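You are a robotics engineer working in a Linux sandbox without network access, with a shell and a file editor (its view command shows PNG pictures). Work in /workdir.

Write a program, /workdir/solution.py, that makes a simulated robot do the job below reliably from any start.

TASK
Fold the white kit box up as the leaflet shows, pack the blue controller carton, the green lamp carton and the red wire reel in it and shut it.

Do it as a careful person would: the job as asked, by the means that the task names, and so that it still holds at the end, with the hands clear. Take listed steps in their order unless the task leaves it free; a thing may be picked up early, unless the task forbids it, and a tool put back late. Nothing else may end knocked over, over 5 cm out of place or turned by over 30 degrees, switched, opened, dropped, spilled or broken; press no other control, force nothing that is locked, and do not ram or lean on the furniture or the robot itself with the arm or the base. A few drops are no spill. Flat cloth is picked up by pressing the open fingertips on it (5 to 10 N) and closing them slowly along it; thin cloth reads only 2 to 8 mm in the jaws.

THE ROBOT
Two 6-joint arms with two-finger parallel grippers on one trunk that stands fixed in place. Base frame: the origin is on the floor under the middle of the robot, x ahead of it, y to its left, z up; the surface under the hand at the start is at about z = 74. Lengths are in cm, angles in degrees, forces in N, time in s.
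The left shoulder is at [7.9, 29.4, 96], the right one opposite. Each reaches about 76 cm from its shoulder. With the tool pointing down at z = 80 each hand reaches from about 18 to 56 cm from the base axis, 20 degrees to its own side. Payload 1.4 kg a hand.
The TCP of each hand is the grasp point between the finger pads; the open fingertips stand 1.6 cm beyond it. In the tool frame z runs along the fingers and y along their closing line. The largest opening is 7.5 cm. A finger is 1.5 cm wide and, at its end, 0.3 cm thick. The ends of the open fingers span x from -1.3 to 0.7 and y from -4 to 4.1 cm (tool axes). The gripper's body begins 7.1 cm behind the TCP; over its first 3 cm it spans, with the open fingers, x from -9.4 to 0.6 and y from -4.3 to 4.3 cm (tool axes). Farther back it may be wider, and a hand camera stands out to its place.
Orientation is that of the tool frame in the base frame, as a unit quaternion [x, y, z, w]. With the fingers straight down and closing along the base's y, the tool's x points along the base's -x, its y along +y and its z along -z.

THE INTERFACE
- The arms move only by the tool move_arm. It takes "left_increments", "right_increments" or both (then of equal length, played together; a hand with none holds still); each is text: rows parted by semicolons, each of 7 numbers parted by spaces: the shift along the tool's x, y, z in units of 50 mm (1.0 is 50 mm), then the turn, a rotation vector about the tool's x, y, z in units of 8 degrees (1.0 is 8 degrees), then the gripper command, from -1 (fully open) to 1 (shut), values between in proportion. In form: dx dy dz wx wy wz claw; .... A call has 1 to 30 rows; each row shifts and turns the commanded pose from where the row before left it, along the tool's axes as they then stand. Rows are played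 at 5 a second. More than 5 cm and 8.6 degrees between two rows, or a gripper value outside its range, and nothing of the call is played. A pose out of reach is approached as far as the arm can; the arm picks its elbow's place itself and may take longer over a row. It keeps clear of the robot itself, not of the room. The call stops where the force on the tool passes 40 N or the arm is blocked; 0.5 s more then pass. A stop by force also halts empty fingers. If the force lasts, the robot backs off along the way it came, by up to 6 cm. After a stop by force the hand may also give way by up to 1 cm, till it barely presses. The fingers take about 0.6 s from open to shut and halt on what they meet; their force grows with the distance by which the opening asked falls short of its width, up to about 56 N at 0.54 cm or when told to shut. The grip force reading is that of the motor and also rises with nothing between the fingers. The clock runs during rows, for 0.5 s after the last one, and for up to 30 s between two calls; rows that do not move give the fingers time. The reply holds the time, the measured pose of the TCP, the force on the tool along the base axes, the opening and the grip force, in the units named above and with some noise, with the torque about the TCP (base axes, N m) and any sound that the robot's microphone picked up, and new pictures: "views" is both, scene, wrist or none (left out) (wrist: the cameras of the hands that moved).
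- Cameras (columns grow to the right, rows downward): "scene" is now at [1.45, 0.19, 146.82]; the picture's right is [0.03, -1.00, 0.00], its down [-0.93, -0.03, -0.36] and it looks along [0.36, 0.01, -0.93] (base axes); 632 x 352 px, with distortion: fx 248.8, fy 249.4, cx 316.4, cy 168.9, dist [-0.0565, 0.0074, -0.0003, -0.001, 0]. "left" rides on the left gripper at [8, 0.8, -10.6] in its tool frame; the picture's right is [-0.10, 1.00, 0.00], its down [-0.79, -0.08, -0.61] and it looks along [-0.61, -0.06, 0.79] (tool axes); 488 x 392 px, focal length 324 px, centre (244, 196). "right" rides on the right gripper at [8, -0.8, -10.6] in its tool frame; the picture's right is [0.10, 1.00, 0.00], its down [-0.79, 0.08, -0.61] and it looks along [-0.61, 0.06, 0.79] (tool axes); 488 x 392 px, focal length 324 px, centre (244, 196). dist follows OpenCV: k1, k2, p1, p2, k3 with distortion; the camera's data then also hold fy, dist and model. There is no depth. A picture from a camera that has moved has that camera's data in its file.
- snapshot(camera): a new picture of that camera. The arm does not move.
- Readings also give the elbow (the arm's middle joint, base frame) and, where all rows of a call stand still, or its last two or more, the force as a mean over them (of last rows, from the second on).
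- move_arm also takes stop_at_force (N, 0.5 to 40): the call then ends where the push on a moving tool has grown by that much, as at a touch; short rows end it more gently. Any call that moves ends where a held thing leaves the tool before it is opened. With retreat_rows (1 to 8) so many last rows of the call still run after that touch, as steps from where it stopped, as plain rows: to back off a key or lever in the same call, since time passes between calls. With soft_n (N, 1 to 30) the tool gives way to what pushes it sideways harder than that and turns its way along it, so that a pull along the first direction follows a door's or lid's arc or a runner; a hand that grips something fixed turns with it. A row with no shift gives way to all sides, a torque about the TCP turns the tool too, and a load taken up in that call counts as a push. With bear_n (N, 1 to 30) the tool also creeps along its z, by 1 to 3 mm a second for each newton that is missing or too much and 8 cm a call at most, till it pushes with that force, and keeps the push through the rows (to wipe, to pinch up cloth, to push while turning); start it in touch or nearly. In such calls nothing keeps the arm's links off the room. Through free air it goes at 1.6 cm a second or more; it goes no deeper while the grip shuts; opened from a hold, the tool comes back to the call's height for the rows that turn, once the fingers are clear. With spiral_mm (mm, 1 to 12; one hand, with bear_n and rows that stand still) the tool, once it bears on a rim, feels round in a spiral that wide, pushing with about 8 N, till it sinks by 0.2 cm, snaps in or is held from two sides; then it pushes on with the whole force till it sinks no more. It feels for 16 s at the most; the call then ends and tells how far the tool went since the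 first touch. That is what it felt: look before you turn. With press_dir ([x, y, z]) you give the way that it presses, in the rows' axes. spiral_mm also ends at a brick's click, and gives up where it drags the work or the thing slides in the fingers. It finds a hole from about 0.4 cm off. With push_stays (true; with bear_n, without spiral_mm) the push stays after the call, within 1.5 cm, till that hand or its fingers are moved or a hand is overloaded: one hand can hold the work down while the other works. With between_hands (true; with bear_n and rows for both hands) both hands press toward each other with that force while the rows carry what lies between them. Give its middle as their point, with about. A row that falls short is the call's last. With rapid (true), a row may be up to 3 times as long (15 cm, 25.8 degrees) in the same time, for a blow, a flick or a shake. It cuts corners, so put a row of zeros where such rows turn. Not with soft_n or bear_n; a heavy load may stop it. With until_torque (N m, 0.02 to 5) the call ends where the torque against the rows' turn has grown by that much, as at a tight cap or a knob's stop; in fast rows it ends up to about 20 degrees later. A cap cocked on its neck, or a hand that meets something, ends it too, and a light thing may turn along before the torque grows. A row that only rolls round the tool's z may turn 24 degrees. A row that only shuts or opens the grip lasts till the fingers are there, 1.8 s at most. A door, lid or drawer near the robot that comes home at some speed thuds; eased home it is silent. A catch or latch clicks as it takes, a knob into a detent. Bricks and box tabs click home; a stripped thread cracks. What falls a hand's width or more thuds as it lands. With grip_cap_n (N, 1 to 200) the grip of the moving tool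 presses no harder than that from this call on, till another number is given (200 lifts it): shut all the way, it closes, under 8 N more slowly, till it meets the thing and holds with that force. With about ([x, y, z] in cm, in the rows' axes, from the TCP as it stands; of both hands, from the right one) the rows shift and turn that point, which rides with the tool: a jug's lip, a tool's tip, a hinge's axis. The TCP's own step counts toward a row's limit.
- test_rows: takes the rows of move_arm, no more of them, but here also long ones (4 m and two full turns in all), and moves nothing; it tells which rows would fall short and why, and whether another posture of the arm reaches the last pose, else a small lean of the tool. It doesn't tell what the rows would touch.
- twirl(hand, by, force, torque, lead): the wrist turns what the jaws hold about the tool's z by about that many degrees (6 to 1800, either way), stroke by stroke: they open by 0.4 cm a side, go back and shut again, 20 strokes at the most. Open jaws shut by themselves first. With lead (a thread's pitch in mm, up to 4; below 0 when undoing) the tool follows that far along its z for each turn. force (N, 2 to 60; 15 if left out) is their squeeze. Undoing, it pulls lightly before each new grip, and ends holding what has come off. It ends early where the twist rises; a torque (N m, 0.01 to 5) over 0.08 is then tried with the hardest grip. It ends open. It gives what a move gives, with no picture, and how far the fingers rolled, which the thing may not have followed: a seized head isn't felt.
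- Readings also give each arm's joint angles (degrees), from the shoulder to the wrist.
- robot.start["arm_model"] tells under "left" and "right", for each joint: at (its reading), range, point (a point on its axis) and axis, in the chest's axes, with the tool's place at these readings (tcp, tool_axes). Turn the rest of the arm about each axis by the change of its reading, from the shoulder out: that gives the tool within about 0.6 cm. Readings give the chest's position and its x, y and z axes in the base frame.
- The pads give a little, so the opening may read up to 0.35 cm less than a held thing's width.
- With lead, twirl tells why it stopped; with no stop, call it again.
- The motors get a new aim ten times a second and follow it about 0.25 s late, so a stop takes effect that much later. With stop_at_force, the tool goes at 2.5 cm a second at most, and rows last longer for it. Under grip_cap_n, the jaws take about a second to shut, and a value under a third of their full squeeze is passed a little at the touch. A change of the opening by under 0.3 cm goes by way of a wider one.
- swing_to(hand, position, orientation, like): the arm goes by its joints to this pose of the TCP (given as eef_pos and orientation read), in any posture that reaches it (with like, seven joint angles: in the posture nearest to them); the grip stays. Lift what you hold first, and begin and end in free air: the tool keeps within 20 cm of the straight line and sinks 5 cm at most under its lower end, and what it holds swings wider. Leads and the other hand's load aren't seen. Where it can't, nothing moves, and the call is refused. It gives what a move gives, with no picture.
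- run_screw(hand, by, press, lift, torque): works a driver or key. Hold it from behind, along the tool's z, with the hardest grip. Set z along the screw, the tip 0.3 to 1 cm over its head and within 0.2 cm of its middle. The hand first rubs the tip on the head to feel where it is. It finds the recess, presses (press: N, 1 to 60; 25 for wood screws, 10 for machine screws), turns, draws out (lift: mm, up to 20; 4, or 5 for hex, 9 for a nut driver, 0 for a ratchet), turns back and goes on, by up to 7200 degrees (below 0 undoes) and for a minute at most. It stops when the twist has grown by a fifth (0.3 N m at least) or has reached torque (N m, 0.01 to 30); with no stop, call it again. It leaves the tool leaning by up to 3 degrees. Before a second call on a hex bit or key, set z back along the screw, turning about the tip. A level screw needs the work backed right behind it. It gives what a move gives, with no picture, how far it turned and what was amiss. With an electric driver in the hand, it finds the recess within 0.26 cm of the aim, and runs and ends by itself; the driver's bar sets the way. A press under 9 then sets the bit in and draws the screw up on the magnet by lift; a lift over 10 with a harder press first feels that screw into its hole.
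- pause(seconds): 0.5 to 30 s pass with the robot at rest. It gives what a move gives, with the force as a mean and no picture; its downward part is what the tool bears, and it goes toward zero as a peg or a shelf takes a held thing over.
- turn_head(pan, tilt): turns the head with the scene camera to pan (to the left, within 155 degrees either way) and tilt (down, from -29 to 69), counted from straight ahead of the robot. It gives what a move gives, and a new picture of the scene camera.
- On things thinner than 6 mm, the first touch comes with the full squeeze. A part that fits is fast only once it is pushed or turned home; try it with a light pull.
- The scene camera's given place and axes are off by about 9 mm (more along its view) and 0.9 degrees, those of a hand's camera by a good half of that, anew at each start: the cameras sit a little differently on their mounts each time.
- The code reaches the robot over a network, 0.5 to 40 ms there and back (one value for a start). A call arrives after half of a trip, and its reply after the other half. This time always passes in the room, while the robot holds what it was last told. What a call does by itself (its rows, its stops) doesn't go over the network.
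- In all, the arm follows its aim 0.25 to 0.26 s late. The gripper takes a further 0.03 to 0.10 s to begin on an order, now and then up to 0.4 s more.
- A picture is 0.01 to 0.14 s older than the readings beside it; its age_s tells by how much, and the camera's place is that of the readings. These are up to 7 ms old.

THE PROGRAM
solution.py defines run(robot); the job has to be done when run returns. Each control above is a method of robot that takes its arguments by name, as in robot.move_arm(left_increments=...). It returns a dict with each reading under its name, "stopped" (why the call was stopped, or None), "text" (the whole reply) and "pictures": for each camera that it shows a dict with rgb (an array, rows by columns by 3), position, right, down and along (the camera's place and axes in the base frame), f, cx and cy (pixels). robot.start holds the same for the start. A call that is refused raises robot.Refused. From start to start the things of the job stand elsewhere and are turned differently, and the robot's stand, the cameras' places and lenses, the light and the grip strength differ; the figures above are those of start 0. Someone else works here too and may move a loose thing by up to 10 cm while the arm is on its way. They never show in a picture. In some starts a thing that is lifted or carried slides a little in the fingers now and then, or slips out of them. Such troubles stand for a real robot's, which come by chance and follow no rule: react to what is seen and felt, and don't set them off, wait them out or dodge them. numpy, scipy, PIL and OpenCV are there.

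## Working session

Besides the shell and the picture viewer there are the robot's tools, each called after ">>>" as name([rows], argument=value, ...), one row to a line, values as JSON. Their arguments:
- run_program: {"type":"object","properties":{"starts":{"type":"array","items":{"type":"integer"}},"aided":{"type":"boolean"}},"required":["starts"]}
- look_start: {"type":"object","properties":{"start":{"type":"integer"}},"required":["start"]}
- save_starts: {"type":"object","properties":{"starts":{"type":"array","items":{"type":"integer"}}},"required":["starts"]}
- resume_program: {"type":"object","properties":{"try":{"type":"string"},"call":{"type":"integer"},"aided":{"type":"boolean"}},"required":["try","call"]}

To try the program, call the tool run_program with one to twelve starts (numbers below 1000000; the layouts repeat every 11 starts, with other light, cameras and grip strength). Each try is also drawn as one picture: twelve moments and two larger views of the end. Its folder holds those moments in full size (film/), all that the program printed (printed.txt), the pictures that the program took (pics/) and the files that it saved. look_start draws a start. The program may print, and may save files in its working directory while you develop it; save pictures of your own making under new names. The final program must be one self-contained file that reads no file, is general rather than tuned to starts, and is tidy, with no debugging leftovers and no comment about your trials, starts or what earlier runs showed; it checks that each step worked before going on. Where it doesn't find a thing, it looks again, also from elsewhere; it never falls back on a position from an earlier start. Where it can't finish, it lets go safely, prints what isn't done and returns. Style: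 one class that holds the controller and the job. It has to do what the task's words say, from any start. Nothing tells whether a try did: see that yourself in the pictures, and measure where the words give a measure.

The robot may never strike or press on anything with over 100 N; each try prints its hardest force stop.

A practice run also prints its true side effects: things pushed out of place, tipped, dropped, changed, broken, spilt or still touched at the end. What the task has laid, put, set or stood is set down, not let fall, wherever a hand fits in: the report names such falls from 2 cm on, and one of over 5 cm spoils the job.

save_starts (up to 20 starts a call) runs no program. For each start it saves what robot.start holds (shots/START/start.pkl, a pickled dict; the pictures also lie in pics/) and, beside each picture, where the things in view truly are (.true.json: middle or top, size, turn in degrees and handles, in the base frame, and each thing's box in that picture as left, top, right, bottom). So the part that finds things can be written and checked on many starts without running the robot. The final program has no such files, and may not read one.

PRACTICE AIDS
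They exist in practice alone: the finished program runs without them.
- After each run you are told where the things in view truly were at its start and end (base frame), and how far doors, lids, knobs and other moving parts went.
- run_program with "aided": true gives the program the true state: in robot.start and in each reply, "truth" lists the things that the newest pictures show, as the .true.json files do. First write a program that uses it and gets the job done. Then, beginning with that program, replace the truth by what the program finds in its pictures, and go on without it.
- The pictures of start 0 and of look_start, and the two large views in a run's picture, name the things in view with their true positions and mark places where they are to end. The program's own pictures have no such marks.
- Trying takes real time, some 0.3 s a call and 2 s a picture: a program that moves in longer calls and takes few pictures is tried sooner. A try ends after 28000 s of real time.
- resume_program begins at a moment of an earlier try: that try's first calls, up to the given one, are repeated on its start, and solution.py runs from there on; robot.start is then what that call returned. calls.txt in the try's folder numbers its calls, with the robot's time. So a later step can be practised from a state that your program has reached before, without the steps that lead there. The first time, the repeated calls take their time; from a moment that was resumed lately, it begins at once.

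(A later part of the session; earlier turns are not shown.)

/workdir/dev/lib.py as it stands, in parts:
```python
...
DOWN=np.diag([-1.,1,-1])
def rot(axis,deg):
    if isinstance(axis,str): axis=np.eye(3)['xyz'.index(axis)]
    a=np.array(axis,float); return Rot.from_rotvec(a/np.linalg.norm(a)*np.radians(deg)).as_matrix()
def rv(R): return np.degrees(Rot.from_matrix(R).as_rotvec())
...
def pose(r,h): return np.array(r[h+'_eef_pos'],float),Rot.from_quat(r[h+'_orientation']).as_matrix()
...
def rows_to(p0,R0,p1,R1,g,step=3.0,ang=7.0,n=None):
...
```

>>> run_program(starts=[0])

```text
start 0: the program ran to its end; ended at 42 s after 42 calls; force stops 0; side effects: none; picture: runs/003_start0/film.png
truly, at the start (base frame, cm): white kit box middle [41.4, 5.3, 74.1], turned -72.0 degrees; blue controller carton middle [48.2, 29.4, 74.9], turned 101.0 degrees; white kit box inside top [41.6, 5.4, 74.3], turned -72.0 degrees; green lamp carton middle [53.8, -11.6, 74.9], turned 55.0 degrees; red wire reel middle [38.1, -16.1, 74.9], turned -119.0 degrees; white kit box left side middle [38.0, 16.0, 74.1], turned to -0.0 degrees (shut 90.0, open 0.0); white kit box left front ear middle [29.2, 13.2, 74.1], turned to -0.0 degrees (shut 90.0, open 0.0); white kit box left back ear middle [46.8, 18.8, 74.1], turned to 0.0 degrees (shut 90.0, open 0.0); white kit box front wall middle [32.6, 2.5, 74.1], turned to -0.0 degrees (shut 90.0, open 0.0); white kit box wall top middle [29.9, 1.7, 74.1], turned to -0.0 degrees (shut 90.0, open 0.0); white kit box back wall middle [50.2, 8.1, 74.1], turned to -0.0 degrees (shut 90.0, open 0.0); white kit box inner wall middle [27.1, 0.8, 74.1], turned to -0.0 degrees (shut 90.0, open 0.0); white kit box left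 lid wing middle [55.7, 20.4, 74.1], turned to 0.0 degrees (shut 90.0, open 0.0); white kit box lid middle [58.5, 10.7, 74.1], turned to -0.0 degrees (shut 90.0, open 0.0); white kit box right side middle [44.8, -5.4, 74.1], turned to -0.0 degrees (shut 90.0, open 0.0); white kit box right front ear middle [36.0, -8.2, 74.1], turned to -0.0 degrees (shut 90.0, open 0.0)
truly, at the end (base frame, cm): white kit box middle [41.4, 5.3, 74.1], turned -72.0 degrees; blue controller carton middle [48.2, 29.4, 74.9], turned 101.0 degrees; white kit box inside top [41.6, 5.4, 74.3], turned -72.0 degrees; green lamp carton middle [53.8, -11.6, 74.9], turned 55.0 degrees; red wire reel middle [38.1, -16.1, 74.9], turned -119.0 degrees; white kit box left side middle [38.0, 16.0, 74.1], turned to -0.0 degrees (shut 90.0, open 0.0); white kit box left front ear middle [29.2, 13.2, 74.1], turned to -0.0 degrees (shut 90.0, open 0.0); white kit box front wall middle [32.6, 2.5, 74.1], turned to -0.0 degrees (shut 90.0, open 0.0); white kit box wall top middle [29.9, 1.7, 74.1], turned to -0.0 degrees (shut 90.0, open 0.0); white kit box left back ear middle [46.8, 18.8, 74.1], turned to 0.0 degrees (shut 90.0, open 0.0); white kit box inner wall middle [27.1, 0.8, 74.1], turned to -0.0 degrees (shut 90.0, open 0.0); white kit box back wall middle [50.2, 8.1, 74.1], turned to -0.0 degrees (shut 90.0, open 0.0); white kit box right side middle [44.8, -5.4, 74.1], turned to -0.0 degrees (shut 90.0, open 0.0); white kit box right front ear middle [36.0, -8.2, 74.1], turned to -0.0 degrees (shut 90.0, open 0.0); white kit box left lid wing middle [55.7, 20.4, 74.1], turned to 0.0 degrees (shut 90.0, open 0.0); white kit box lid middle [58.5, 10.7, 74.1], turned to -0.0 degrees (shut 90.0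, open 0.0)
truly, parts that move: white kit box left side turns from 90 (shut) to 0 (open) degrees: -0 at the start, -0 to -0 on the way, -0 at the end; white kit box left front ear turns from 90 (shut) to 0 (open) degrees: -0 at the start, -0 to -0 on the way, -0 at the end; white kit box left back ear turns from 90 (shut) to 0 (open) degrees: 0 at the start, 0 to 0 on the way, 0 at the end; white kit box front wall turns from 90 (shut) to 0 (open) degrees: -0 at the start, -0 to -0 on the way, -0 at the end; white kit box wall top turns from 90 (shut) to 0 (open) degrees: -0 at the start, -0 to -0 on the way, -0 at the end; white kit box back wall turns from 90 (shut) to 0 (open) degrees: -0 at the start, -0 to -0 on the way, -0 at the end; white kit box inner wall turns from 90 (shut) to 0 (open) degrees: -0 at the start, -0 to -0 on the way, -0 at the end; white kit box left lid wing turns from 90 (shut) to 0 (open) degrees: 0 at the start, 0 to 0 on the way, 0 at the end
```

```bash
cd /workdir; cat $(ls -d runs/* | tail -1)/log.txt
```

```text
zero t 0.8 cmd [33.78 20.6  95.38] err [ 0.   -0.01  0.  ] rot [0. 0. 0.] F [-0.1, 0.1, 0.0] [16.3, 13.7, 0.0, 95.1, 70.8, 89.9, 15.9] None
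zero t 1.5 cmd [33.78 20.6  95.38] err [ 0.   -0.01  0.  ] rot [0. 0. 0.] F [-0.2, 0.2, 0.1] [16.3, 13.7, 0.0, 95.1, 70.8, 89.9, 15.9] None
big t 3.0 cmd [36. 12. 84.] err [-0.33  0.1   0.15] rot [ 0.    0.57 -0.69] F [-1.9, 1.4, 0.5] [27.7, 31.4, 0.0, 96.7, 52.4, 89.7, 27.0] None
zero t 3.8 cmd [36. 12. 84.] err [-0.17 -0.06  0.12] rot [-0.23  0.34 -0.34] F [-3.4, 0.6, -0.5] [27.7, 31.5, 0.0, 96.5, 52.2, 89.7, 27.4] None
zero t 4.5 cmd [36. 12. 84.] err [-0.17 -0.07  0.12] rot [-0.23  0.34 -0.34] F [-2.7, 1.9, 0.6] [27.7, 31.5, 0.0, 96.5, 52.2, 89.7, 27.4] None
zero t 5.2 cmd [36. 12. 84.] err [-0.16 -0.07  0.12] rot [-0.23  0.34 -0.34] F [-1.9, 0.6, -1.0] [27.7, 31.5, 0.0, 96.5, 52.2, 89.7, 27.4] None
s0+1 t 6.0 cmd [36.3 12.  84. ] err [-0.16 -0.06  0.12] rot [-0.34  0.11 -0.11] F [-2.7, 1.2, 0.4] [27.5, 31.9, 0.0, 96.0, 52.2, 89.7, 27.4] None
s0+1 t 6.7 cmd [36.6 12.  84. ] err [-0.06 -0.16  0.11] rot [-0.34 -0.11  0.  ] F [-3.5, 1.2, 0.1] [27.3, 32.4, 0.0, 95.1, 52.2, 89.7, 27.4] None
s0+1 t 7.4 cmd [36.9 12.  84. ] err [-0.05 -0.16  0.09] rot [-0.46 -0.23  0.23] F [-3.8, 1.7, 0.5] [27.1, 32.9, 0.0, 94.3, 52.3, 89.7, 27.3] None
s0+1 t 8.1 cmd [37.2 12.  84. ] err [ 0.03 -0.27  0.11] rot [-0.46 -0.34  0.23] F [-3.0, 1.2, 0.2] [27.0, 33.5, 0.0, 93.2, 52.7, 89.7, 27.3] None
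s0+1 t 8.8 cmd [37.5 12.  84. ] err [-0.01 -0.23  0.09] rot [-0.46 -0.34  0.46] F [-3.3, 1.1, 0.4] [26.8, 34.0, 0.0, 92.5, 53.0, 89.7, 27.2] None
s0-1 t 9.6 cmd [37.2 12.  84. ] err [ 0.01 -0.14 -0.05] rot [-0.34  0.11  0.34] F [2.5, -1.6, -0.4] [26.9, 33.9, 0.0, 93.0, 53.0, 89.7, 27.2] None
s0-1 t 10.3 cmd [36.9 12.  84. ] err [-0.13 -0.05 -0.08] rot [-0.11  0.46  0.23] F [4.1, -1.0, -1.0] [27.0, 33.5, 0.0, 93.9, 53.0, 89.7, 27.2] None
s0-1 t 11.0 cmd [36.6 12.  84. ] err [-0.14  0.04 -0.11] rot [0.   0.57 0.11] F [3.7, -2.0, -1.8] [27.1, 33.0, 0.0, 94.8, 52.8, 89.7, 27.2] None
s0-1 t 11.7 cmd [36.3 12.  84. ] err [-0.18  0.1  -0.12] rot [ 0.    0.69 -0.11] F [3.2, -1.3, -0.9] [27.3, 32.4, 0.0, 95.7, 52.4, 89.7, 27.2] None
s0-1 t 12.5 cmd [36. 12. 84.] err [-0.25  0.08 -0.04] rot [ 0.    0.57 -0.23] F [2.7, -0.8, -1.0] [27.6, 31.8, 0.0, 96.6, 52.2, 89.7, 27.3] None
s1+1 t 13.2 cmd [36.  12.3 84. ] err [-0.25  0.   -0.04] rot [0.   0.57 0.  ] F [2.9, -2.0, 0.0] [27.3, 31.5, 0.0, 97.1, 52.0, 89.7, 27.3] None
s1+1 t 13.9 cmd [36.  12.6 84. ] err [-0.27 -0.09 -0.06] rot [0.   0.57 0.34] F [2.8, -2.1, -1.0] [27.0, 31.3, 0.0, 97.5, 51.8, 89.7, 27.3] None
s1+1 t 14.7 cmd [36.  12.9 84. ] err [-0.16 -0.12 -0.11] rot [0.   0.57 0.46] F [4.0, -2.3, 0.4] [26.5, 31.2, 0.0, 97.7, 51.6, 89.7, 27.0] None
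s1+1 t 15.4 cmd [36.  13.2 84. ] err [-0.19 -0.18 -0.15] rot [0.   0.57 0.46] F [3.1, -1.8, -0.1] [26.2, 31.0, 0.0, 98.1, 51.4, 89.7, 26.7] None
s1+1 t 16.1 cmd [36.  13.5 84. ] err [-0.16 -0.11 -0.17] rot [0.   0.57 0.57] F [3.0, -2.8, -1.2] [25.7, 30.7, 0.0, 98.6, 51.2, 89.7, 26.3] None
s1-1 t 16.8 cmd [36.  13.2 84. ] err [-0.11 -0.03 -0.11] rot [-0.11  0.34  0.23] F [-1.3, 1.1, -0.5] [26.0, 30.8, 0.0, 98.3, 51.2, 89.7, 26.2] None
s1-1 t 17.6 cmd [36.  12.9 84. ] err [-0.06  0.02 -0.04] rot [-0.23  0.23 -0.11] F [-1.1, 0.8, 0.2] [26.3, 30.8, 0.0, 98.1, 51.2, 89.7, 26.2] None
s1-1 t 18.3 cmd [36.  12.6 84. ] err [ 0.01 -0.01  0.05] rot [-0.34 -0.11 -0.34] F [-2.0, 1.0, 0.0] [26.7, 31.0, 0.0, 97.6, 51.2, 89.7, 26.5] None
s1-1 t 19.0 cmd [36.  12.3 84. ] err [0.09 0.01 0.07] rot [-0.46 -0.23 -0.34] F [-2.5, 2.3, 0.9] [27.1, 31.1, 0.0, 97.2, 51.2, 89.7, 26.8] None
s1-1 t 19.7 cmd [36. 12. 84.] err [0.07 0.04 0.03] rot [-0.46 -0.23 -0.34] F [-3.4, 1.1, -0.2] [27.4, 31.4, 0.0, 96.9, 51.3, 89.7, 27.1] None
s2+1 t 20.4 cmd [36.  12.  84.3] err [ 0.05 -0.07 -0.09] rot [-0.34 -0.11 -0.34] F [-2.0, 1.9, 0.4] [27.5, 31.3, 0.0, 96.6, 51.8, 89.7, 27.3] None
s2+1 t 21.2 cmd [36.  12.  84.6] err [ 0.04 -0.04 -0.14] rot [-0.34  0.   -0.34] F [-0.2, 0.2, -2.1] [27.5, 31.3, 0.0, 96.1, 52.6, 89.7, 27.3] None
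s2+1 t 21.9 cmd [36.  12.  84.9] err [-0.03  0.01 -0.3 ] rot [-0.23  0.23 -0.34] F [0.0, 0.4, -1.7] [27.5, 31.2, 0.0, 95.9, 53.0, 89.7, 27.3] None
s2+1 t 22.7 cmd [36.  12.  85.2] err [ 0.06 -0.06 -0.23] rot [-0.23  0.23 -0.34] F [2.1, 0.1, -1.8] [27.6, 31.1, 0.0, 95.2, 53.8, 89.7, 27.3] None
s2+1 t 23.5 cmd [36.  12.  85.5] err [-0.03 -0.05 -0.23] rot [-0.23  0.23 -0.34] F [0.9, 0.7, -1.9] [27.6, 30.6, 0.0, 95.1, 54.4, 89.7, 27.3] None
s2-1 t 24.2 cmd [36.  12.  85.2] err [-0.11 -0.01  0.  ] rot [-0.11  0.34 -0.34] F [3.1, -1.7, 0.0] [27.6, 30.7, 0.0, 95.3, 54.4, 89.7, 27.4] None
s2-1 t 24.9 cmd [36.  12.  84.9] err [-0.13  0.06  0.12] rot [-0.23  0.34 -0.23] F [1.4, 0.1, 0.8] [27.6, 30.7, 0.0, 95.6, 53.9, 89.7, 27.4] None
s2-1 t 25.6 cmd [36.  12.  84.6] err [-0.11  0.01  0.17] rot [-0.34  0.23 -0.23] F [0.2, 0.4, 1.0] [27.6, 30.8, 0.0, 96.0, 53.2, 89.7, 27.4] None
s2-1 t 26.4 cmd [36.  12.  84.3] err [-0.15  0.03  0.19] rot [-0.23  0.23 -0.23] F [-0.2, 0.8, 2.4] [27.6, 31.1, 0.0, 96.4, 52.6, 89.7, 27.4] None
s2-1 t 27.1 cmd [36. 12. 84.] err [-0.09 -0.04  0.22] rot [-0.23  0.23 -0.34] F [-0.4, 0.2, 2.0] [27.6, 31.4, 0.0, 96.4, 52.2, 89.7, 27.4] None
big t 29.2 cmd [42.  0. 84.] err [ 0.1  -0.    0.22] rot [-0.57 -0.11 -0.34] F [-4.5, 3.5, -0.7] [36.4, 60.6, 0.0, 44.7, 74.2, 89.6, 36.1] None
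big t 31.7 cmd [30. 15. 84.] err [-0.18 -0.09 -0.01] rot [0.   0.46 0.46] F [2.9, -1.8, -1.3] [27.9, 18.9, 0.0, 115.9, 45.6, 89.7, 28.4] None
slow t 35.1 cmd [36. 12. 84.] err [ 0.04 -0.05  0.  ] rot [-0.46 -0.34  0.57] F [-2.1, 1.8, -0.9] [27.5, 31.3, 0.0, 97.1, 51.1, 89.7, 28.0] None
rot t 37.4 cmd [36. 12. 84.] err [-0.17  0.02 -0.18] rot [0.09 0.61 1.59] F [2.8, -1.8, -0.6] [34.0, 32.3, 0.0, 96.1, 52.2, 89.7, -24.4] None
rot t 40.1 cmd [36. 12. 84.] err [-0.33  0.39 -0.4 ] rot [ 1.57  0.44 -1.14] F [2.4, -0.1, -0.6] [12.1, 27.5, 0.0, 114.1, 30.3, 52.3, 13.9] None
rot t 41.9 cmd [36. 12. 84.] err [ 0.22 -0.48  0.06] rot [-1.83 -0.57 -0.92] F [-2.3, 1.7, 0.4] [27.6, 31.3, 0.0, 96.8, 50.5, 88.6, 26.7] None
```

```bash
cd /workdir
cat >> dev/lib.py <<'EOF'
class Dev:
    def __init__(s,robot,state=None):
        s.robot=robot; s.r=robot.start; s.f=open('log.txt','a'); s.n=0
        s.cmd={h:pose(s.r,h) for h in ('left','right')}; s.g={'left':-1,'right':-1}; s.T={}; s.hist=[]
        s.see(s.r)
    def P(s,*a): print(*a,file=s.f,flush=True)
    def see(s,r):
        s.r=r
        for t in r.get('truth',[]) or []: s.T[t['name'].replace('white kit box ','').replace('white kit box','box')]=t
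        if r.get('pictures'): pickle.dump(r,open('r%03d.pkl'%s.n,'wb'))
    def call(s,name,**kw):
        r=getattr(s.robot,name)(**kw); s.n+=1; s.see(r); return r
    def path(s,h,wps,step=3.0,ang=7.0):
        rows=[]; p,R=s.cmd[h]
        for w in wps:
            p1=np.array(w[0],float); R1=R if len(w)<2 or w[1] is None else w[1]
            if len(w)>2 and w[2] is not None: s.g[h]=w[2]
            rows+=rows_to(p,R,p1,R1,s.g[h],step,ang,w[3] if len(w)>3 else None); p,R=p1,R1
        s.cmd[h]=(p,R); return rows
    def go(s,left=None,right=None,step=3.0,ang=7.0,hold=0,tag='',**kw):
        rows={h:s.path(h,w,step,ang) for h,w in (('left',left),('right',right)) if w is not None}
        n=max(map(len,rows.values()))+hold
        for h in rows: rows[h]+=['0 0 0 0 0 0 %f'%s.g[h]]*(n-len(rows[h]))
        views=kw.pop('views',None)
        for i in range(0,n,30):
            a={h+'_increments':';'.join(v[i:i+30]) for h,v in rows.items()}
            if views and i+30>=n: a['views']=views
            r=s.call('move_arm',**a,**kw)
        for h in rows:
            pm,Rm=pose(r,h); pc,Rc=s.cmd[h]
            s.P(s.n,tag,h[0],'t',r['clock'],'cmd',pc,'err',pm-pc,'rot',rv(Rm@Rc.T).round(1),'F',r[h+'_ft_force'],'w',r[h+'_width'],r['stopped'] or '')
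        for l in r['text'].split('\n'):
            if not any(l.startswith(k) for k in ('clock','left_','right_','chest','head pan','left joints','right joints')): s.P('   !',l[:200])
        return r
EOF
cat > solution.py <<'EOF'
import sys; sys.path.insert(0,'/workdir/dev')
from lib import *
def run(robot):
    d=Dev(robot)
    Rr=rot('x',45)@rot('z',90)@DOWN
    d.go(right=[([34,-30,95],rot('z',60)@DOWN),([34,-8,92],Rr)],left=[([34,16,92],DOWN)])
    for yaw,g in [(0,-1),(-45,-1),(-90,-1),(-90,1),(-125,1),(45,1),(80,1),(0,1)]:
        d.go(left=[([34,12,90],rot('z',yaw)@DOWN,g)],hold=2)
        d.call('snapshot',camera='right')
    d.call('snapshot',camera='left')
EOF
```

```text
(no output)
```

>>> run_program(starts=[0], aided=true)

```text
start 0: the program ran to its end; ended at 25 s after 18 calls; force stops 0; side effects: none; picture: runs/004_start0/film.png
truly, at the start (base frame, cm): white kit box middle [41.4, 5.3, 74.1], turned -72.0 degrees; blue controller carton middle [48.2, 29.4, 74.9], turned 101.0 degrees; white kit box inside top [41.6, 5.4, 74.3], turned -72.0 degrees; green lamp carton middle [53.8, -11.6, 74.9], turned 55.0 degrees; red wire reel middle [38.1, -16.1, 74.9], turned -119.0 degrees; white kit box left side middle [38.0, 16.0, 74.1], turned to -0.0 degrees (shut 90.0, open 0.0); white kit box left front ear middle [29.2, 13.2, 74.1], turned to -0.0 degrees (shut 90.0, open 0.0); white kit box left back ear middle [46.8, 18.8, 74.1], turned to 0.0 degrees (shut 90.0, open 0.0); white kit box front wall middle [32.6, 2.5, 74.1], turned to -0.0 degrees (shut 90.0, open 0.0); white kit box wall top middle [29.9, 1.7, 74.1], turned to -0.0 degrees (shut 90.0, open 0.0); white kit box back wall middle [50.2, 8.1, 74.1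], turned to -0.0 degrees (shut 90.0, open 0.0); white kit box inner wall middle [27.1, 0.8, 74.1], turned to -0.0 degrees (shut 90.0, open 0.0); white kit box left lid wing middle [55.7, 20.4, 74.1], turned to 0.0 degrees (shut 90.0, open 0.0); white kit box lid middle [58.5, 10.7, 74.1], turned to -0.0 degrees (shut 90.0, open 0.0); white kit box right side middle [44.8, -5.4, 74.1], turned to -0.0 degrees (shut 90.0, open 0.0); white kit box right front ear middle [36.0, -8.2, 74.1], turned to -0.0 degrees (shut 90.0, open 0.0)
truly, at the end (base frame, cm): white kit box middle [41.4, 5.3, 74.1], turned -72.0 degrees; blue controller carton middle [48.2, 29.4, 74.9], turned 101.0 degrees; white kit box inside top [41.6, 5.4, 74.3], turned -72.0 degrees; green lamp carton middle [53.8, -11.6, 74.9], turned 55.0 degrees; red wire reel middle [38.1, -16.1, 74.9], turned -119.0 degrees; white kit box left front ear middle [29.2, 13.2, 74.1], turned to -0.0 degrees (shut 90.0, open 0.0); white kit box left side middle [38.0, 16.0, 74.1], turned to -0.0 degrees (shut 90.0, open 0.0); white kit box right front ear middle [36.0, -8.2, 74.1], turned to -0.0 degrees (shut 90.0, open 0.0); white kit box front wall middle [32.6, 2.5, 74.1], turned to -0.0 degrees (shut 90.0, open 0.0); white kit box wall top middle [29.9, 1.7, 74.1], turned to -0.0 degrees (shut 90.0, open 0.0); white kit box inner wall middle [27.1, 0.8, 74.1], turned to -0.0 degrees (shut 90.0, open 0.0); white kit box right side middle [44.8, -5.4, 74.1], turned to -0.0 degrees (shut 90.0, open 0.0); white kit box left back ear middle [46.8, 18.8, 74.1], turned to 0.0 degrees (shut 90.0, open 0.0); white kit box back wall middle [50.2, 8.1, 74.1], turned to -0.0 degrees (shut 90.0, open 0.0); white kit box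 right back ear middle [53.5, -2.6, 74.1], turned to 0.0 degrees (shut 90.0, open 0.0); white kit box left lid wing middle [55.7, 20.4, 74.1], turned to 0.0 degrees (shut 90.0, open 0.0)
truly, parts that move: white kit box left side turns from 90 (shut) to 0 (open) degrees: -0 at the start, -0 to -0 on the way, -0 at the end; white kit box left front ear turns from 90 (shut) to 0 (open) degrees: -0 at the start, -0 to -0 on the way, -0 at the end; white kit box left back ear turns from 90 (shut) to 0 (open) degrees: 0 at the start, 0 to 0 on the way, 0 at the end; white kit box front wall turns from 90 (shut) to 0 (open) degrees: -0 at the start, -0 to -0 on the way, -0 at the end; white kit box wall top turns from 90 (shut) to 0 (open) degrees: -0 at the start, -0 to -0 on the way, -0 at the end; white kit box back wall turns from 90 (shut) to 0 (open) degrees: -0 at the start, -0 to -0 on the way, -0 at the end; white kit box inner wall turns from 90 (shut) to 0 (open) degrees: -0 at the start, -0 to -0 on the way, -0 at the end; white kit box left lid wing turns from 90 (shut) to 0 (open) degrees: 0 at the start, 0 to 0 on the way, 0 at the end
```

```bash
cd /workdir; D=$(ls -d runs/* | tail -1); cat $D/log.txt; cat > dev/sheet.py <<'EOF'
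import sys,glob,cv2,numpy as np,os
# usage: sheet.py pattern cols scale [flip] ; latest run unless RUN env
run=os.environ.get('RUN') or sorted(glob.glob('/workdir/runs/*'))[-1]
if not run.startswith('/'): run=glob.glob('/workdir/runs/'+run+'*')[0]
fs=[]
for pat in sys.argv[1].split(','): fs+=sorted(glob.glob(run+'/'+pat))
cols=int(sys.argv[2]); sc=float(sys.argv[3]); opt=sys.argv[4:] 
ims=[]
for f in fs:
    im=cv2.imread(f)
    if 'flip' in opt and 'scene' not in f: im=im[::-1,::-1].copy()
    for o in opt:
        if o.startswith('crop=') and ('scene' in f or 'film' in f): a=list(map(int,o[5:].split(','))); im=im[a[1]:a[3],a[0]:a[2]]
        if o.startswith('g='): im=(255*(im/255.)**float(o[2:])).astype(np.uint8)
    s=sc
    if ims and 'scene' in f: s=ims[0].shape[0]/im.shape[0]
    im=cv2.resize(im,None,fx=s,fy=s,interpolation=cv2.INTER_CUBIC)
    cv2.putText(im,os.path.basename(f)[:-4],(3,14),0,0.5,(0,255,255),1); ims.append(im)
H=max(i.shape[0] for i in ims);W=max(i.shape[1] for i in ims)
out=np.zeros((H*((len(ims)+cols-1)//cols),W*cols,3),np.uint8)
for k,im in enumerate(ims): out[k//cols*H:k//cols*H+im.shape[0],k%cols*W:k%cols*W+im.shape[1]]=im
cv2.imwrite('/workdir/tmp/a.png',out)
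EOF
python3 dev/sheet.py 'pics/0[01][1-9]*.png,pics/010*.png' 3 1.2 flip g=0.6
```

```text
1  l t 4.0 cmd [34. 16. 92.] err [-0.19 -0.11  0.09] rot [-0.2  0.2 -0.5] F [-0.2, 0.2, 0.8] w 7.51 
1  r t 4.0 cmd [34. -8. 92.] err [-0.36 -0.6  -0.12] rot [-1.9  1.1 -0.9] F [0.3, 0.0, 0.8] w 7.51 
2  l t 5.3 cmd [34. 12. 90.] err [-0.17 -0.07  0.03] rot [-0.1  0.5 -0.5] F [-2.9, 1.9, -0.9] w 7.51 
4  l t 7.7 cmd [34. 12. 90.] err [-0.04 -0.15  0.03] rot [-0.5  0.1  0.5] F [2.8, -0.1, 0.4] w 7.51 
6  l t 10.0 cmd [34. 12. 90.] err [-0.04  0.03 -0.18] rot [0.1 0.7 0.6] F [1.5, -1.6, -0.4] w 7.51 
8  l t 11.6 cmd [34. 12. 90.] err [-0.11  0.   -0.17] rot [0.1 0.7 0.5] F [3.2, -2.0, -0.1] w 0.0 
10  l t 13.7 cmd [34. 12. 90.] err [-0.09  0.07 -0.07] rot [0.1 0.7 0.5] F [2.2, -2.2, 0.3] w 0.0 
12  l t 19.7 cmd [34. 12. 90.] err [-0.15 -0.05 -0.2 ] rot [ 0.1  0.6 -0.6] F [2.0, -1.5, -0.8] w 0.0 
14  l t 21.6 cmd [34. 12. 90.] err [-0.22 -0.02 -0.1 ] rot [ 0.   0.5 -0.6] F [2.6, -0.5, 0.3] w 0.0 
16  l t 25.1 cmd [34. 12. 90.] err [-0.04 -0.05 -0.05] rot [-0.2  0.   0.3] F [3.6, -0.5, 0.2] w 0.0 
```

View /workdir/tmp/a.png

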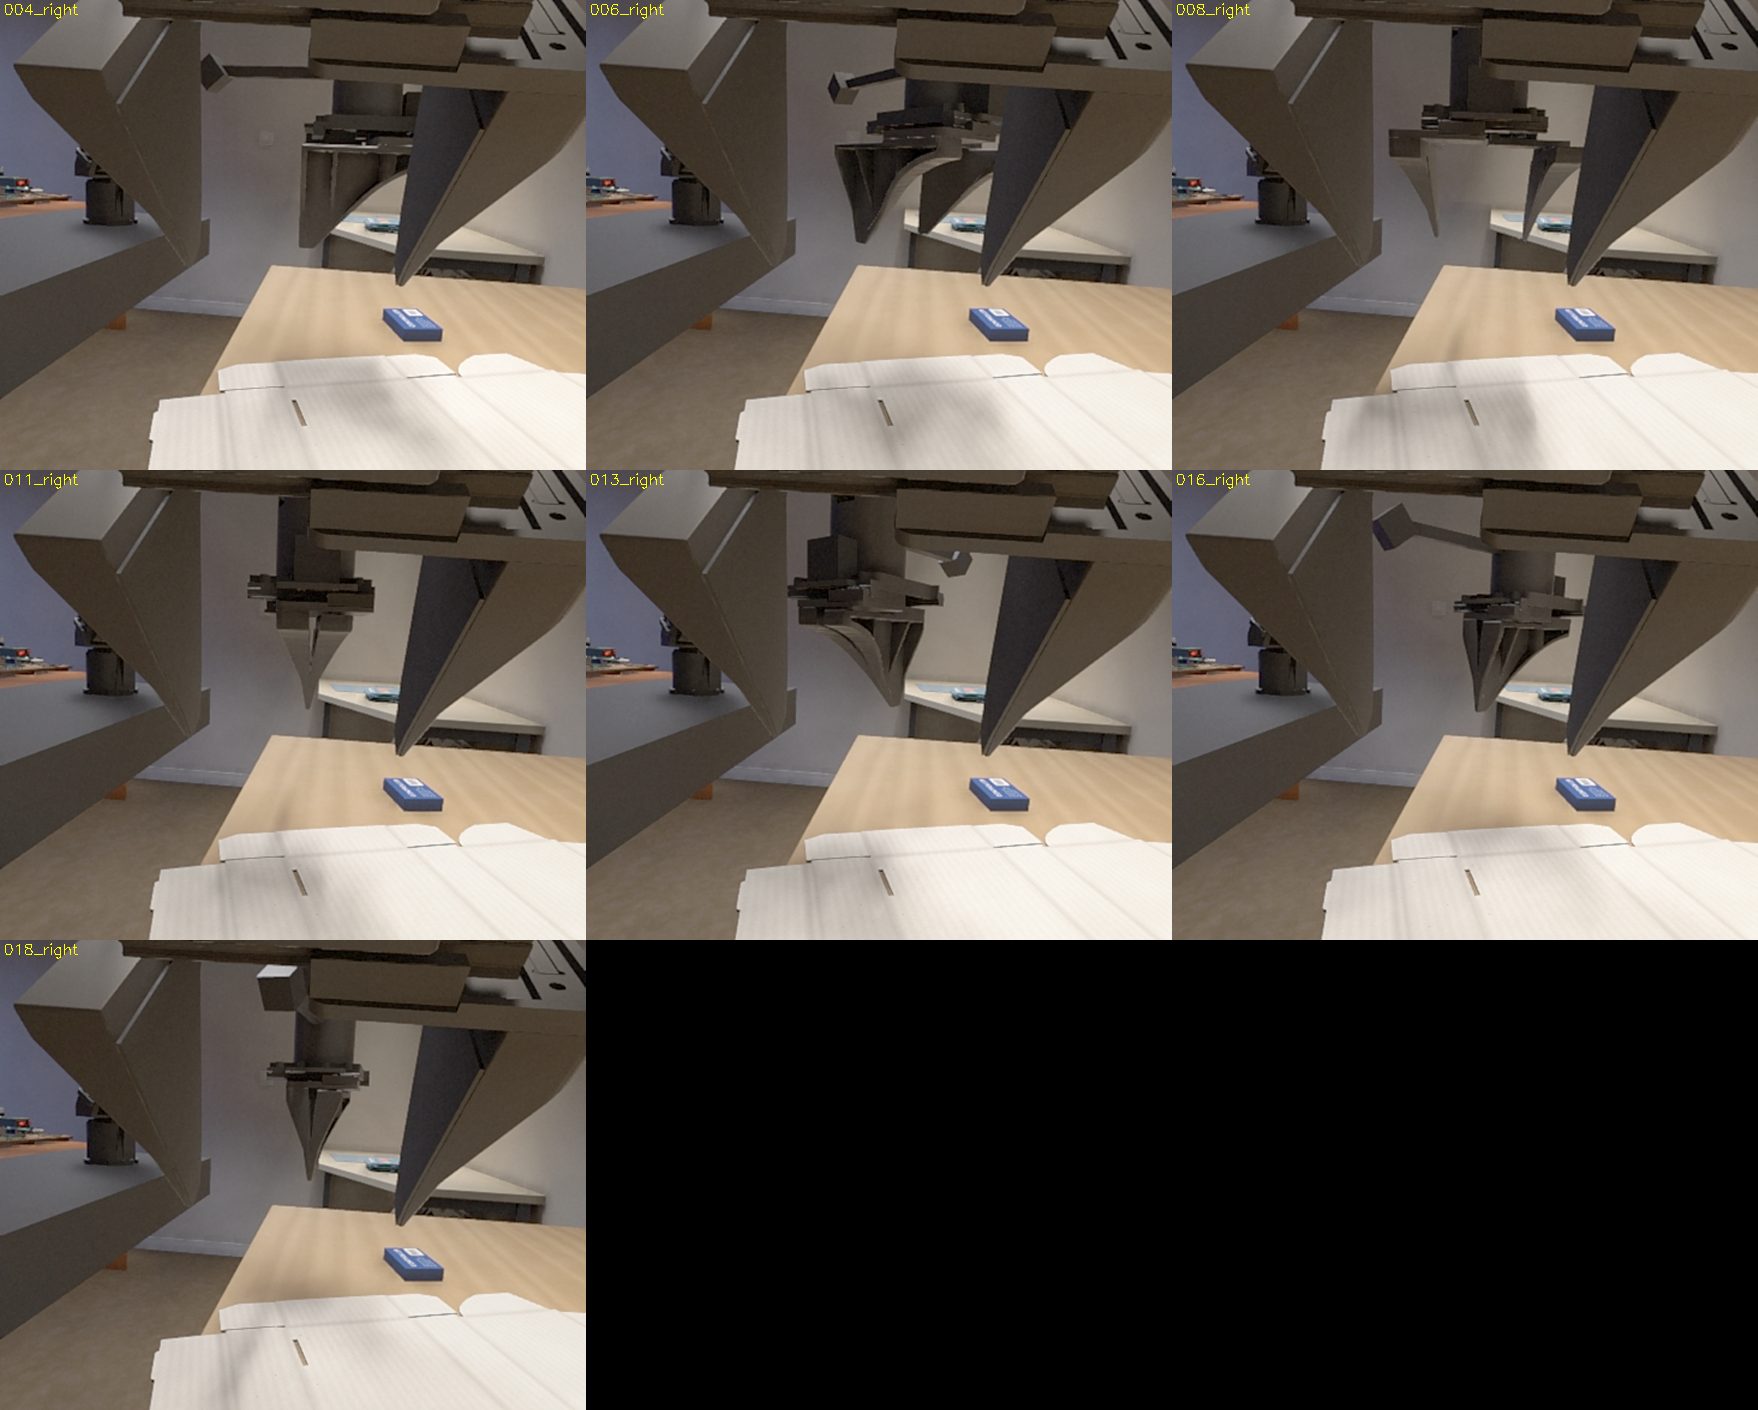

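```bash
cd /workdir; cat >> dev/lib.py <<'EOF'
def project(cam,P):
    P=np.asarray(P,float)-cam['position']
    x=P@cam['right'];y=P@cam['down'];z=P@cam['along']
    x=x/z;y=y/z
    if 'dist' in cam:
        k1,k2,p1,p2,k3=cam['dist'];r2=x*x+y*y;k=1+k1*r2+k2*r2*r2+k3*r2**3
        x,y=x*k+2*p1*x*y+p2*(r2+2*x*x),y*k+p1*(r2+2*y*y)+2*p2*x*y
    return np.stack([cam['cx']+cam['f']*x,cam['cy']+cam.get('fy',cam['f'])*y],-1)
def rectify(cam,O,U,V,u0,u1,v0,v1,s,grid=1):
    u=np.arange(u0,u1,1/s);v=np.arange(v1,v0,-1/s)
    P=O+u[None,:,None]*U+v[:,None,None]*V
    m=project(cam,P).astype(np.float32)-0.5
    im=cv2.remap(cam['rgb'][...,::-1],m[...,0],m[...,1],cv2.INTER_CUBIC)
    if grid:
        o=im.copy()
        for a in range(int(np.ceil(u0)),int(u1)+1,grid):
            cv2.line(o,(int((a-u0)*s),0),(int((a-u0)*s),im.shape[0]),(0,255,0) if a%5 else (0,0,255),1)
            cv2.putText(o,str(a),(int((a-u0)*s),12),0,0.4,(0,0,255))
        for a in range(int(np.ceil(v0)),int(v1)+1,grid):
            cv2.line(o,(0,int((v1-a)*s)),(im.shape[1],int((v1-a)*s)),(0,255,0) if a%5 else (0,0,255),1)
            cv2.putText(o,str(a),(0,int((v1-a)*s)),0,0.4,(0,0,255))
        im=cv2.addWeighted(im,0.6,o,0.4,0)
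    return im
EOF
python3 -c "
import sys; sys.path.insert(0,'dev')
from lib import *
import glob
D=sorted(glob.glob('runs/*'))[-1]
out=[]
for n,kind in [(3,'side'),(7,'front'),(9,'front')]:
    r=pickle.load(open(D+'/r%03d.pkl'%n,'rb')); r0=r
    if n==3: print(r.keys())
    p,R=pose(r,'left'); cam=r['pictures']['right']; cam['rgb']=(255*(cam['rgb']/255.)**0.5).astype(np.uint8)
    if kind=='side': out.append(rectify(cam,p-3.75*R[:,1],-R[:,0],-R[:,2],-10,10,-4,16,32))
    else: out.append(rectify(cam,p,R[:,1],-R[:,2],-10,10,-4,16,32))
cv2.imwrite('tmp/a.png',np.hstack(out))
"
```

```text
dict_keys(['stopped', 'text', 'taken', 'truth', 'pictures'])Traceback (most recent call last):
  File "<string>", line 10, in <module>
    p,R=pose(r,'left'); cam=r['pictures']['right']; cam['rgb']=(255*(cam['rgb']/255.)**0.5).astype(np.uint8)
        ~~~~^^^^^^^^^^
  File "/workdir/dev/lib.py", line 40, in pose
    def pose(r,h): return np.array(r[h+'_eef_pos'],float),Rot.from_quat(r[h+'_orientation']).as_matrix()
                                   ~^^^^^^^^^^^^^^
KeyError: 'left_eef_pos'
```

View /workdir/tmp/a.png

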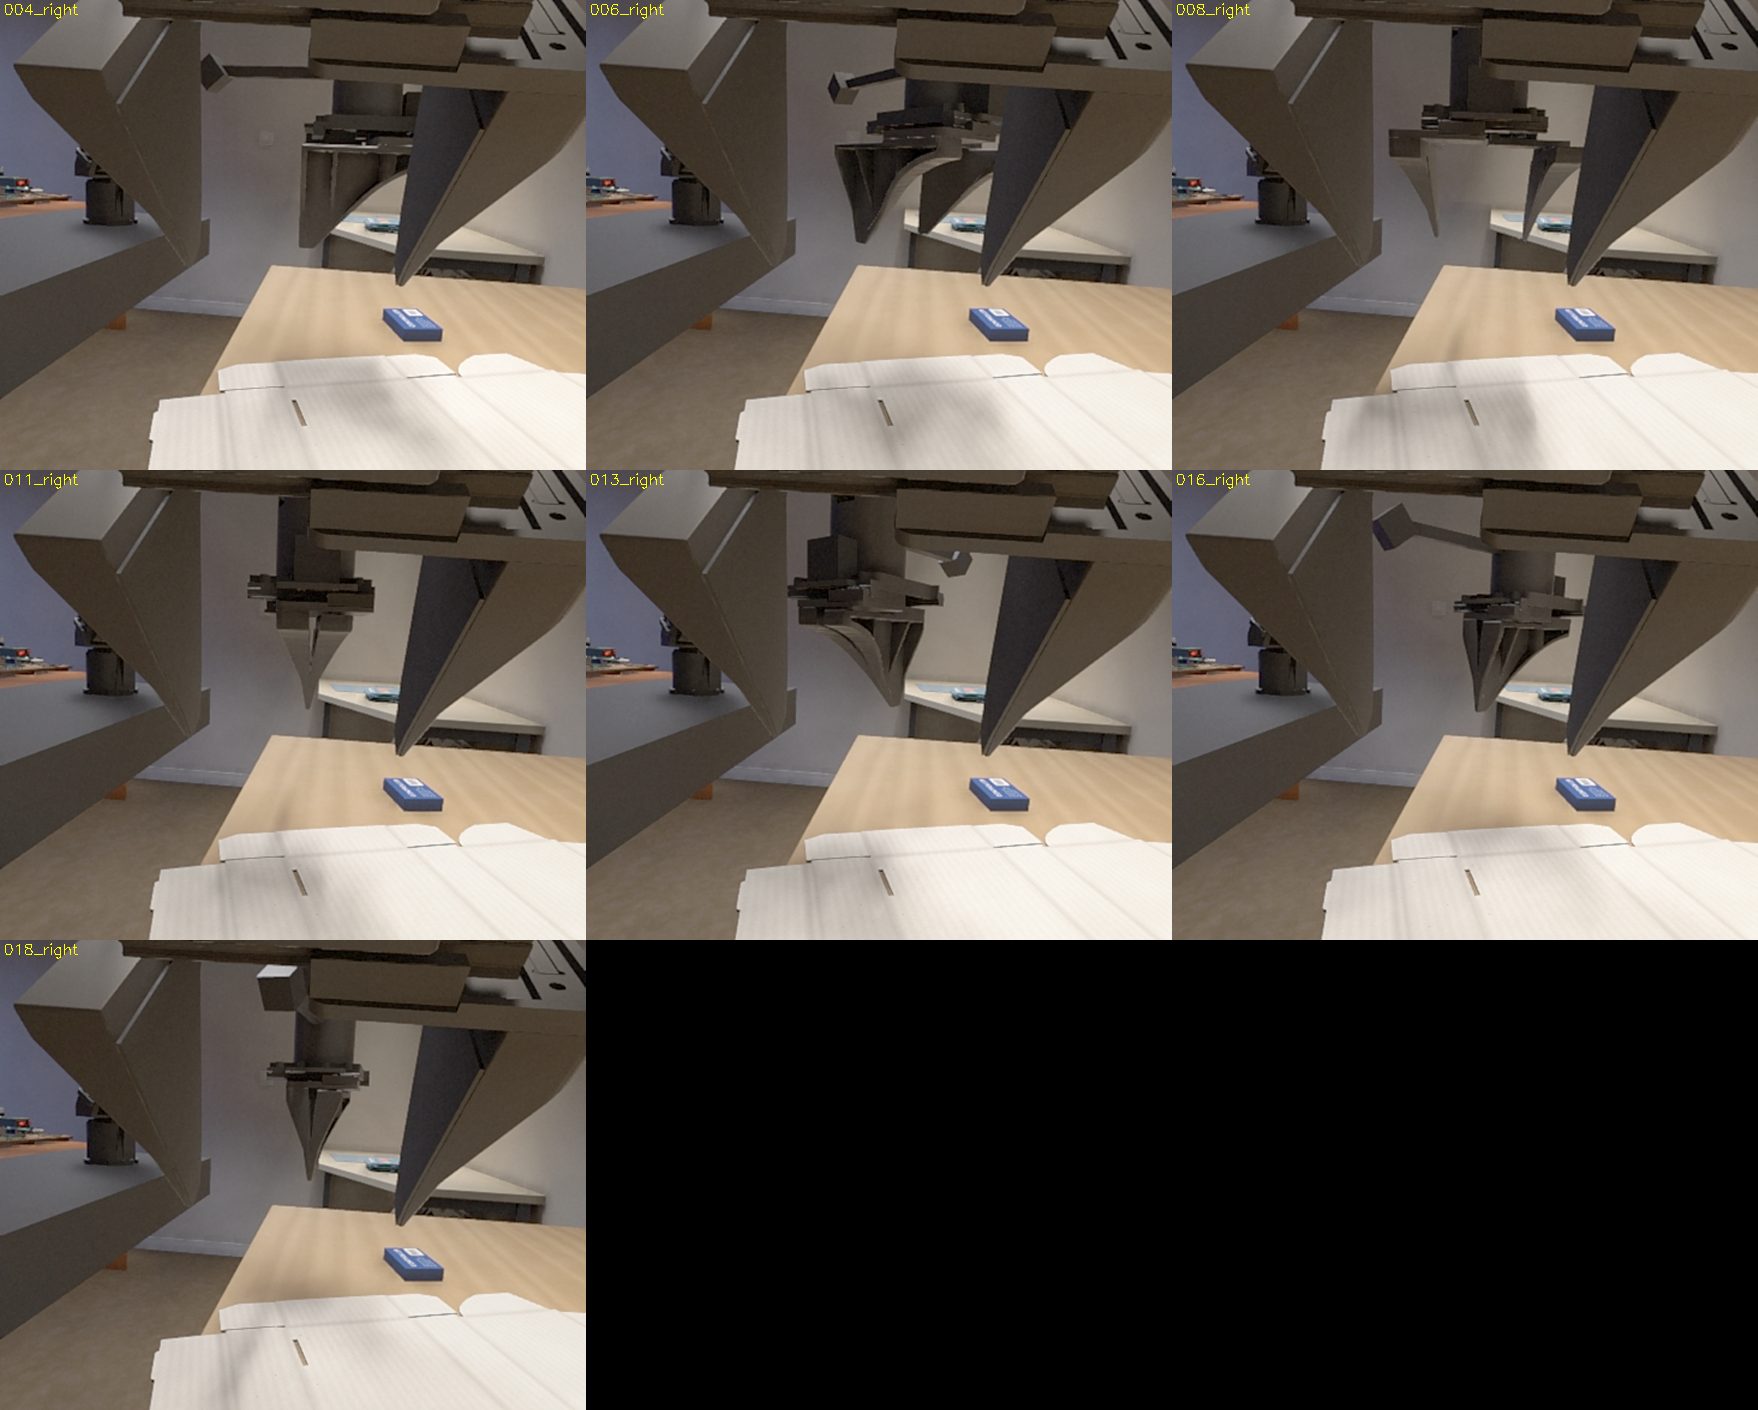

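```bash
cd /workdir; python3 -c "
import sys; sys.path.insert(0,'dev')
from lib import *
import glob
D=sorted(glob.glob('runs/*'))[-1]
out=[]
for n,kind,yaw in [(3,'side',0),(7,'front',-90),(9,'front',-90)]:
    r=pickle.load(open(D+'/r%03d.pkl'%n,'rb'))
    p,R=np.array([33.9,12,89.9]),rot('z',yaw)@DOWN; cam=r['pictures']['right']; cam['rgb']=(255*(cam['rgb']/255.)**0.5).astype(np.uint8)
    if kind=='side': out.append(rectify(cam,p-3.75*R[:,1],-R[:,0],-R[:,2],-10,10,-4,16,26))
    else: out.append(rectify(cam,p,R[:,1],-R[:,2],-8,8,-4,16,26))
cv2.imwrite('tmp/a.png',np.hstack(out))
"
```

```text
(no output)
```

View /workdir/tmp/a.png

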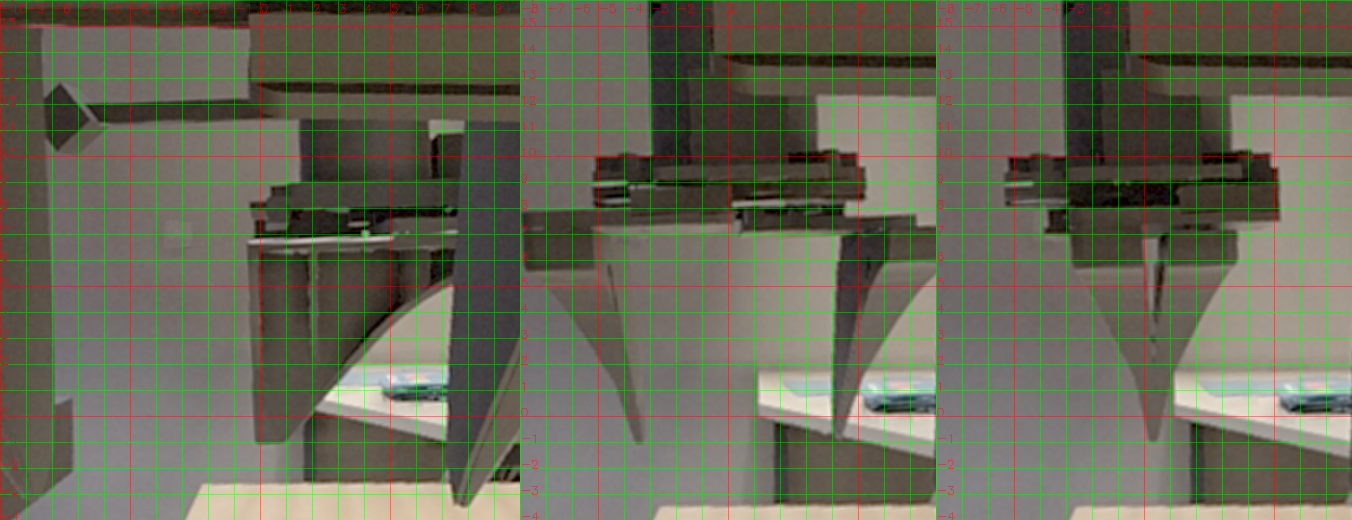

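```bash
cd /workdir
cat >> dev/lib.py <<'EOF'
def ori(z,x):
    z=np.array(z,float);z/=np.linalg.norm(z);x=np.array(x,float);x=x-z*(x@z);x/=np.linalg.norm(x)
    return np.stack([x,np.cross(z,x),z],1)
def sc(a): return np.sin(np.radians(a)),np.cos(np.radians(a))
SHORT={'left side':'LS','right side':'RS','left front ear':'LF','left back ear':'LB','right front ear':'RF','right back ear':'RB','front wall':'FW','wall top':'WT','inner wall':'IW','back wall':'BW','lid':'LID','left lid wing':'LW','right lid wing':'RW','lid flap':'FL'}
class Box(Dev):
    def frame(s):
        b=s.T['box']; s.O=np.array([*b['centre'][:2],74.]); s.RB=rot('z',b['yaw'])
    def W(s,tip,R,g=None,n=None,off=(0,0,1.6)):
        Rw=s.RB@R
        return (s.O+s.RB@np.array(tip,float)-Rw@np.array(off,float),Rw,g,n)
    def ang(s):
        cur={t['name'].replace('white kit box ',''):t for t in s.r.get('truth',[])}
        b=s.T['box']
        s.P('      box',b['centre'],b['yaw'],b.get('tilt'),' '.join('%s=%d'%(v,round(cur[k]['now'])) for k,v in SHORT.items() if k in cur and abs(cur[k]['now'])>0.6))
    def go(s,*a,**k):
        r=super().go(*a,**k); s.ang(); return r
    def save(s,name='st'):
        pickle.dump({k:v for k,v in s.__dict__.items() if k not in('robot','f')},open('%s%03d.pkl'%(name,s.n),'wb')); s.P('SAVED',s.n)
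    def load(s,run,n):
        import glob
        s.__dict__.update(pickle.load(open(glob.glob('/workdir/runs/%s*/st%03d.pkl'%(run,n))[0],'rb')))
EOF
cat > solution.py <<'EOF'
import sys; sys.path.insert(0,'/workdir/dev')
from lib import *
def run(robot):
    d=Box(robot); d.frame(); W=d.W
    R0=ori([0,0,-1],[0,-1,0])
    # pictures of the blank
    for tip,R in [((-6,-4,16),R0),((-6,6,14),R0),((-4,12,14),ori([0,.3,-1],[0,-1,0])),((-6,-12,14),R0),((-10,0,20),ori([0,-.5,-1],[0,-1,0]))]:
        d.go(left=[W(tip,R,-1)],hold=2,views='wrist')
    Rl=ori([sc(30)[0],0,-sc(30)[1]],[0,-1,0])
    Rr=ori([-sc(25)[0],0.2,-sc(25)[1]],[0,-1,0])
    d.go(left=[W((-16,0,4),Rl,1)],right=[W((4,-2,14),Rr,1),W((4,-2,3),Rr,1)])
    for z in (1,0.5,0.2,-0.1,-0.4,-0.7):
        d.go(left=[W((-16,0,z),Rl,1)],right=[W((4,-2,z),Rr,1)],hold=2,tag='z%.1f'%z)
    d.go(left=[W((-16,0,-0.1),Rl,1)],hold=2,views='both')
    d.save()
    for x in (-14.5,-14,-13.5,-13):
        d.go(left=[W((x,0,-0.1),Rl,1)],hold=1,tag='x%.1f'%x)
    d.call('snapshot',camera='left')
    for a in (10,20,30,45,60,75,90):
        s,c=sc(a)
        d.go(left=[W((-8.65-4.0*c,0,4.0*s-0.1),Rl,1)],step=0.5,hold=1,tag='a%d'%a,views='both' if a in(20,60) else None)
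    d.go(left=[W((-16,0,4),Rl,1)],hold=3,views='both')
EOF
```

```text
(no output)
```

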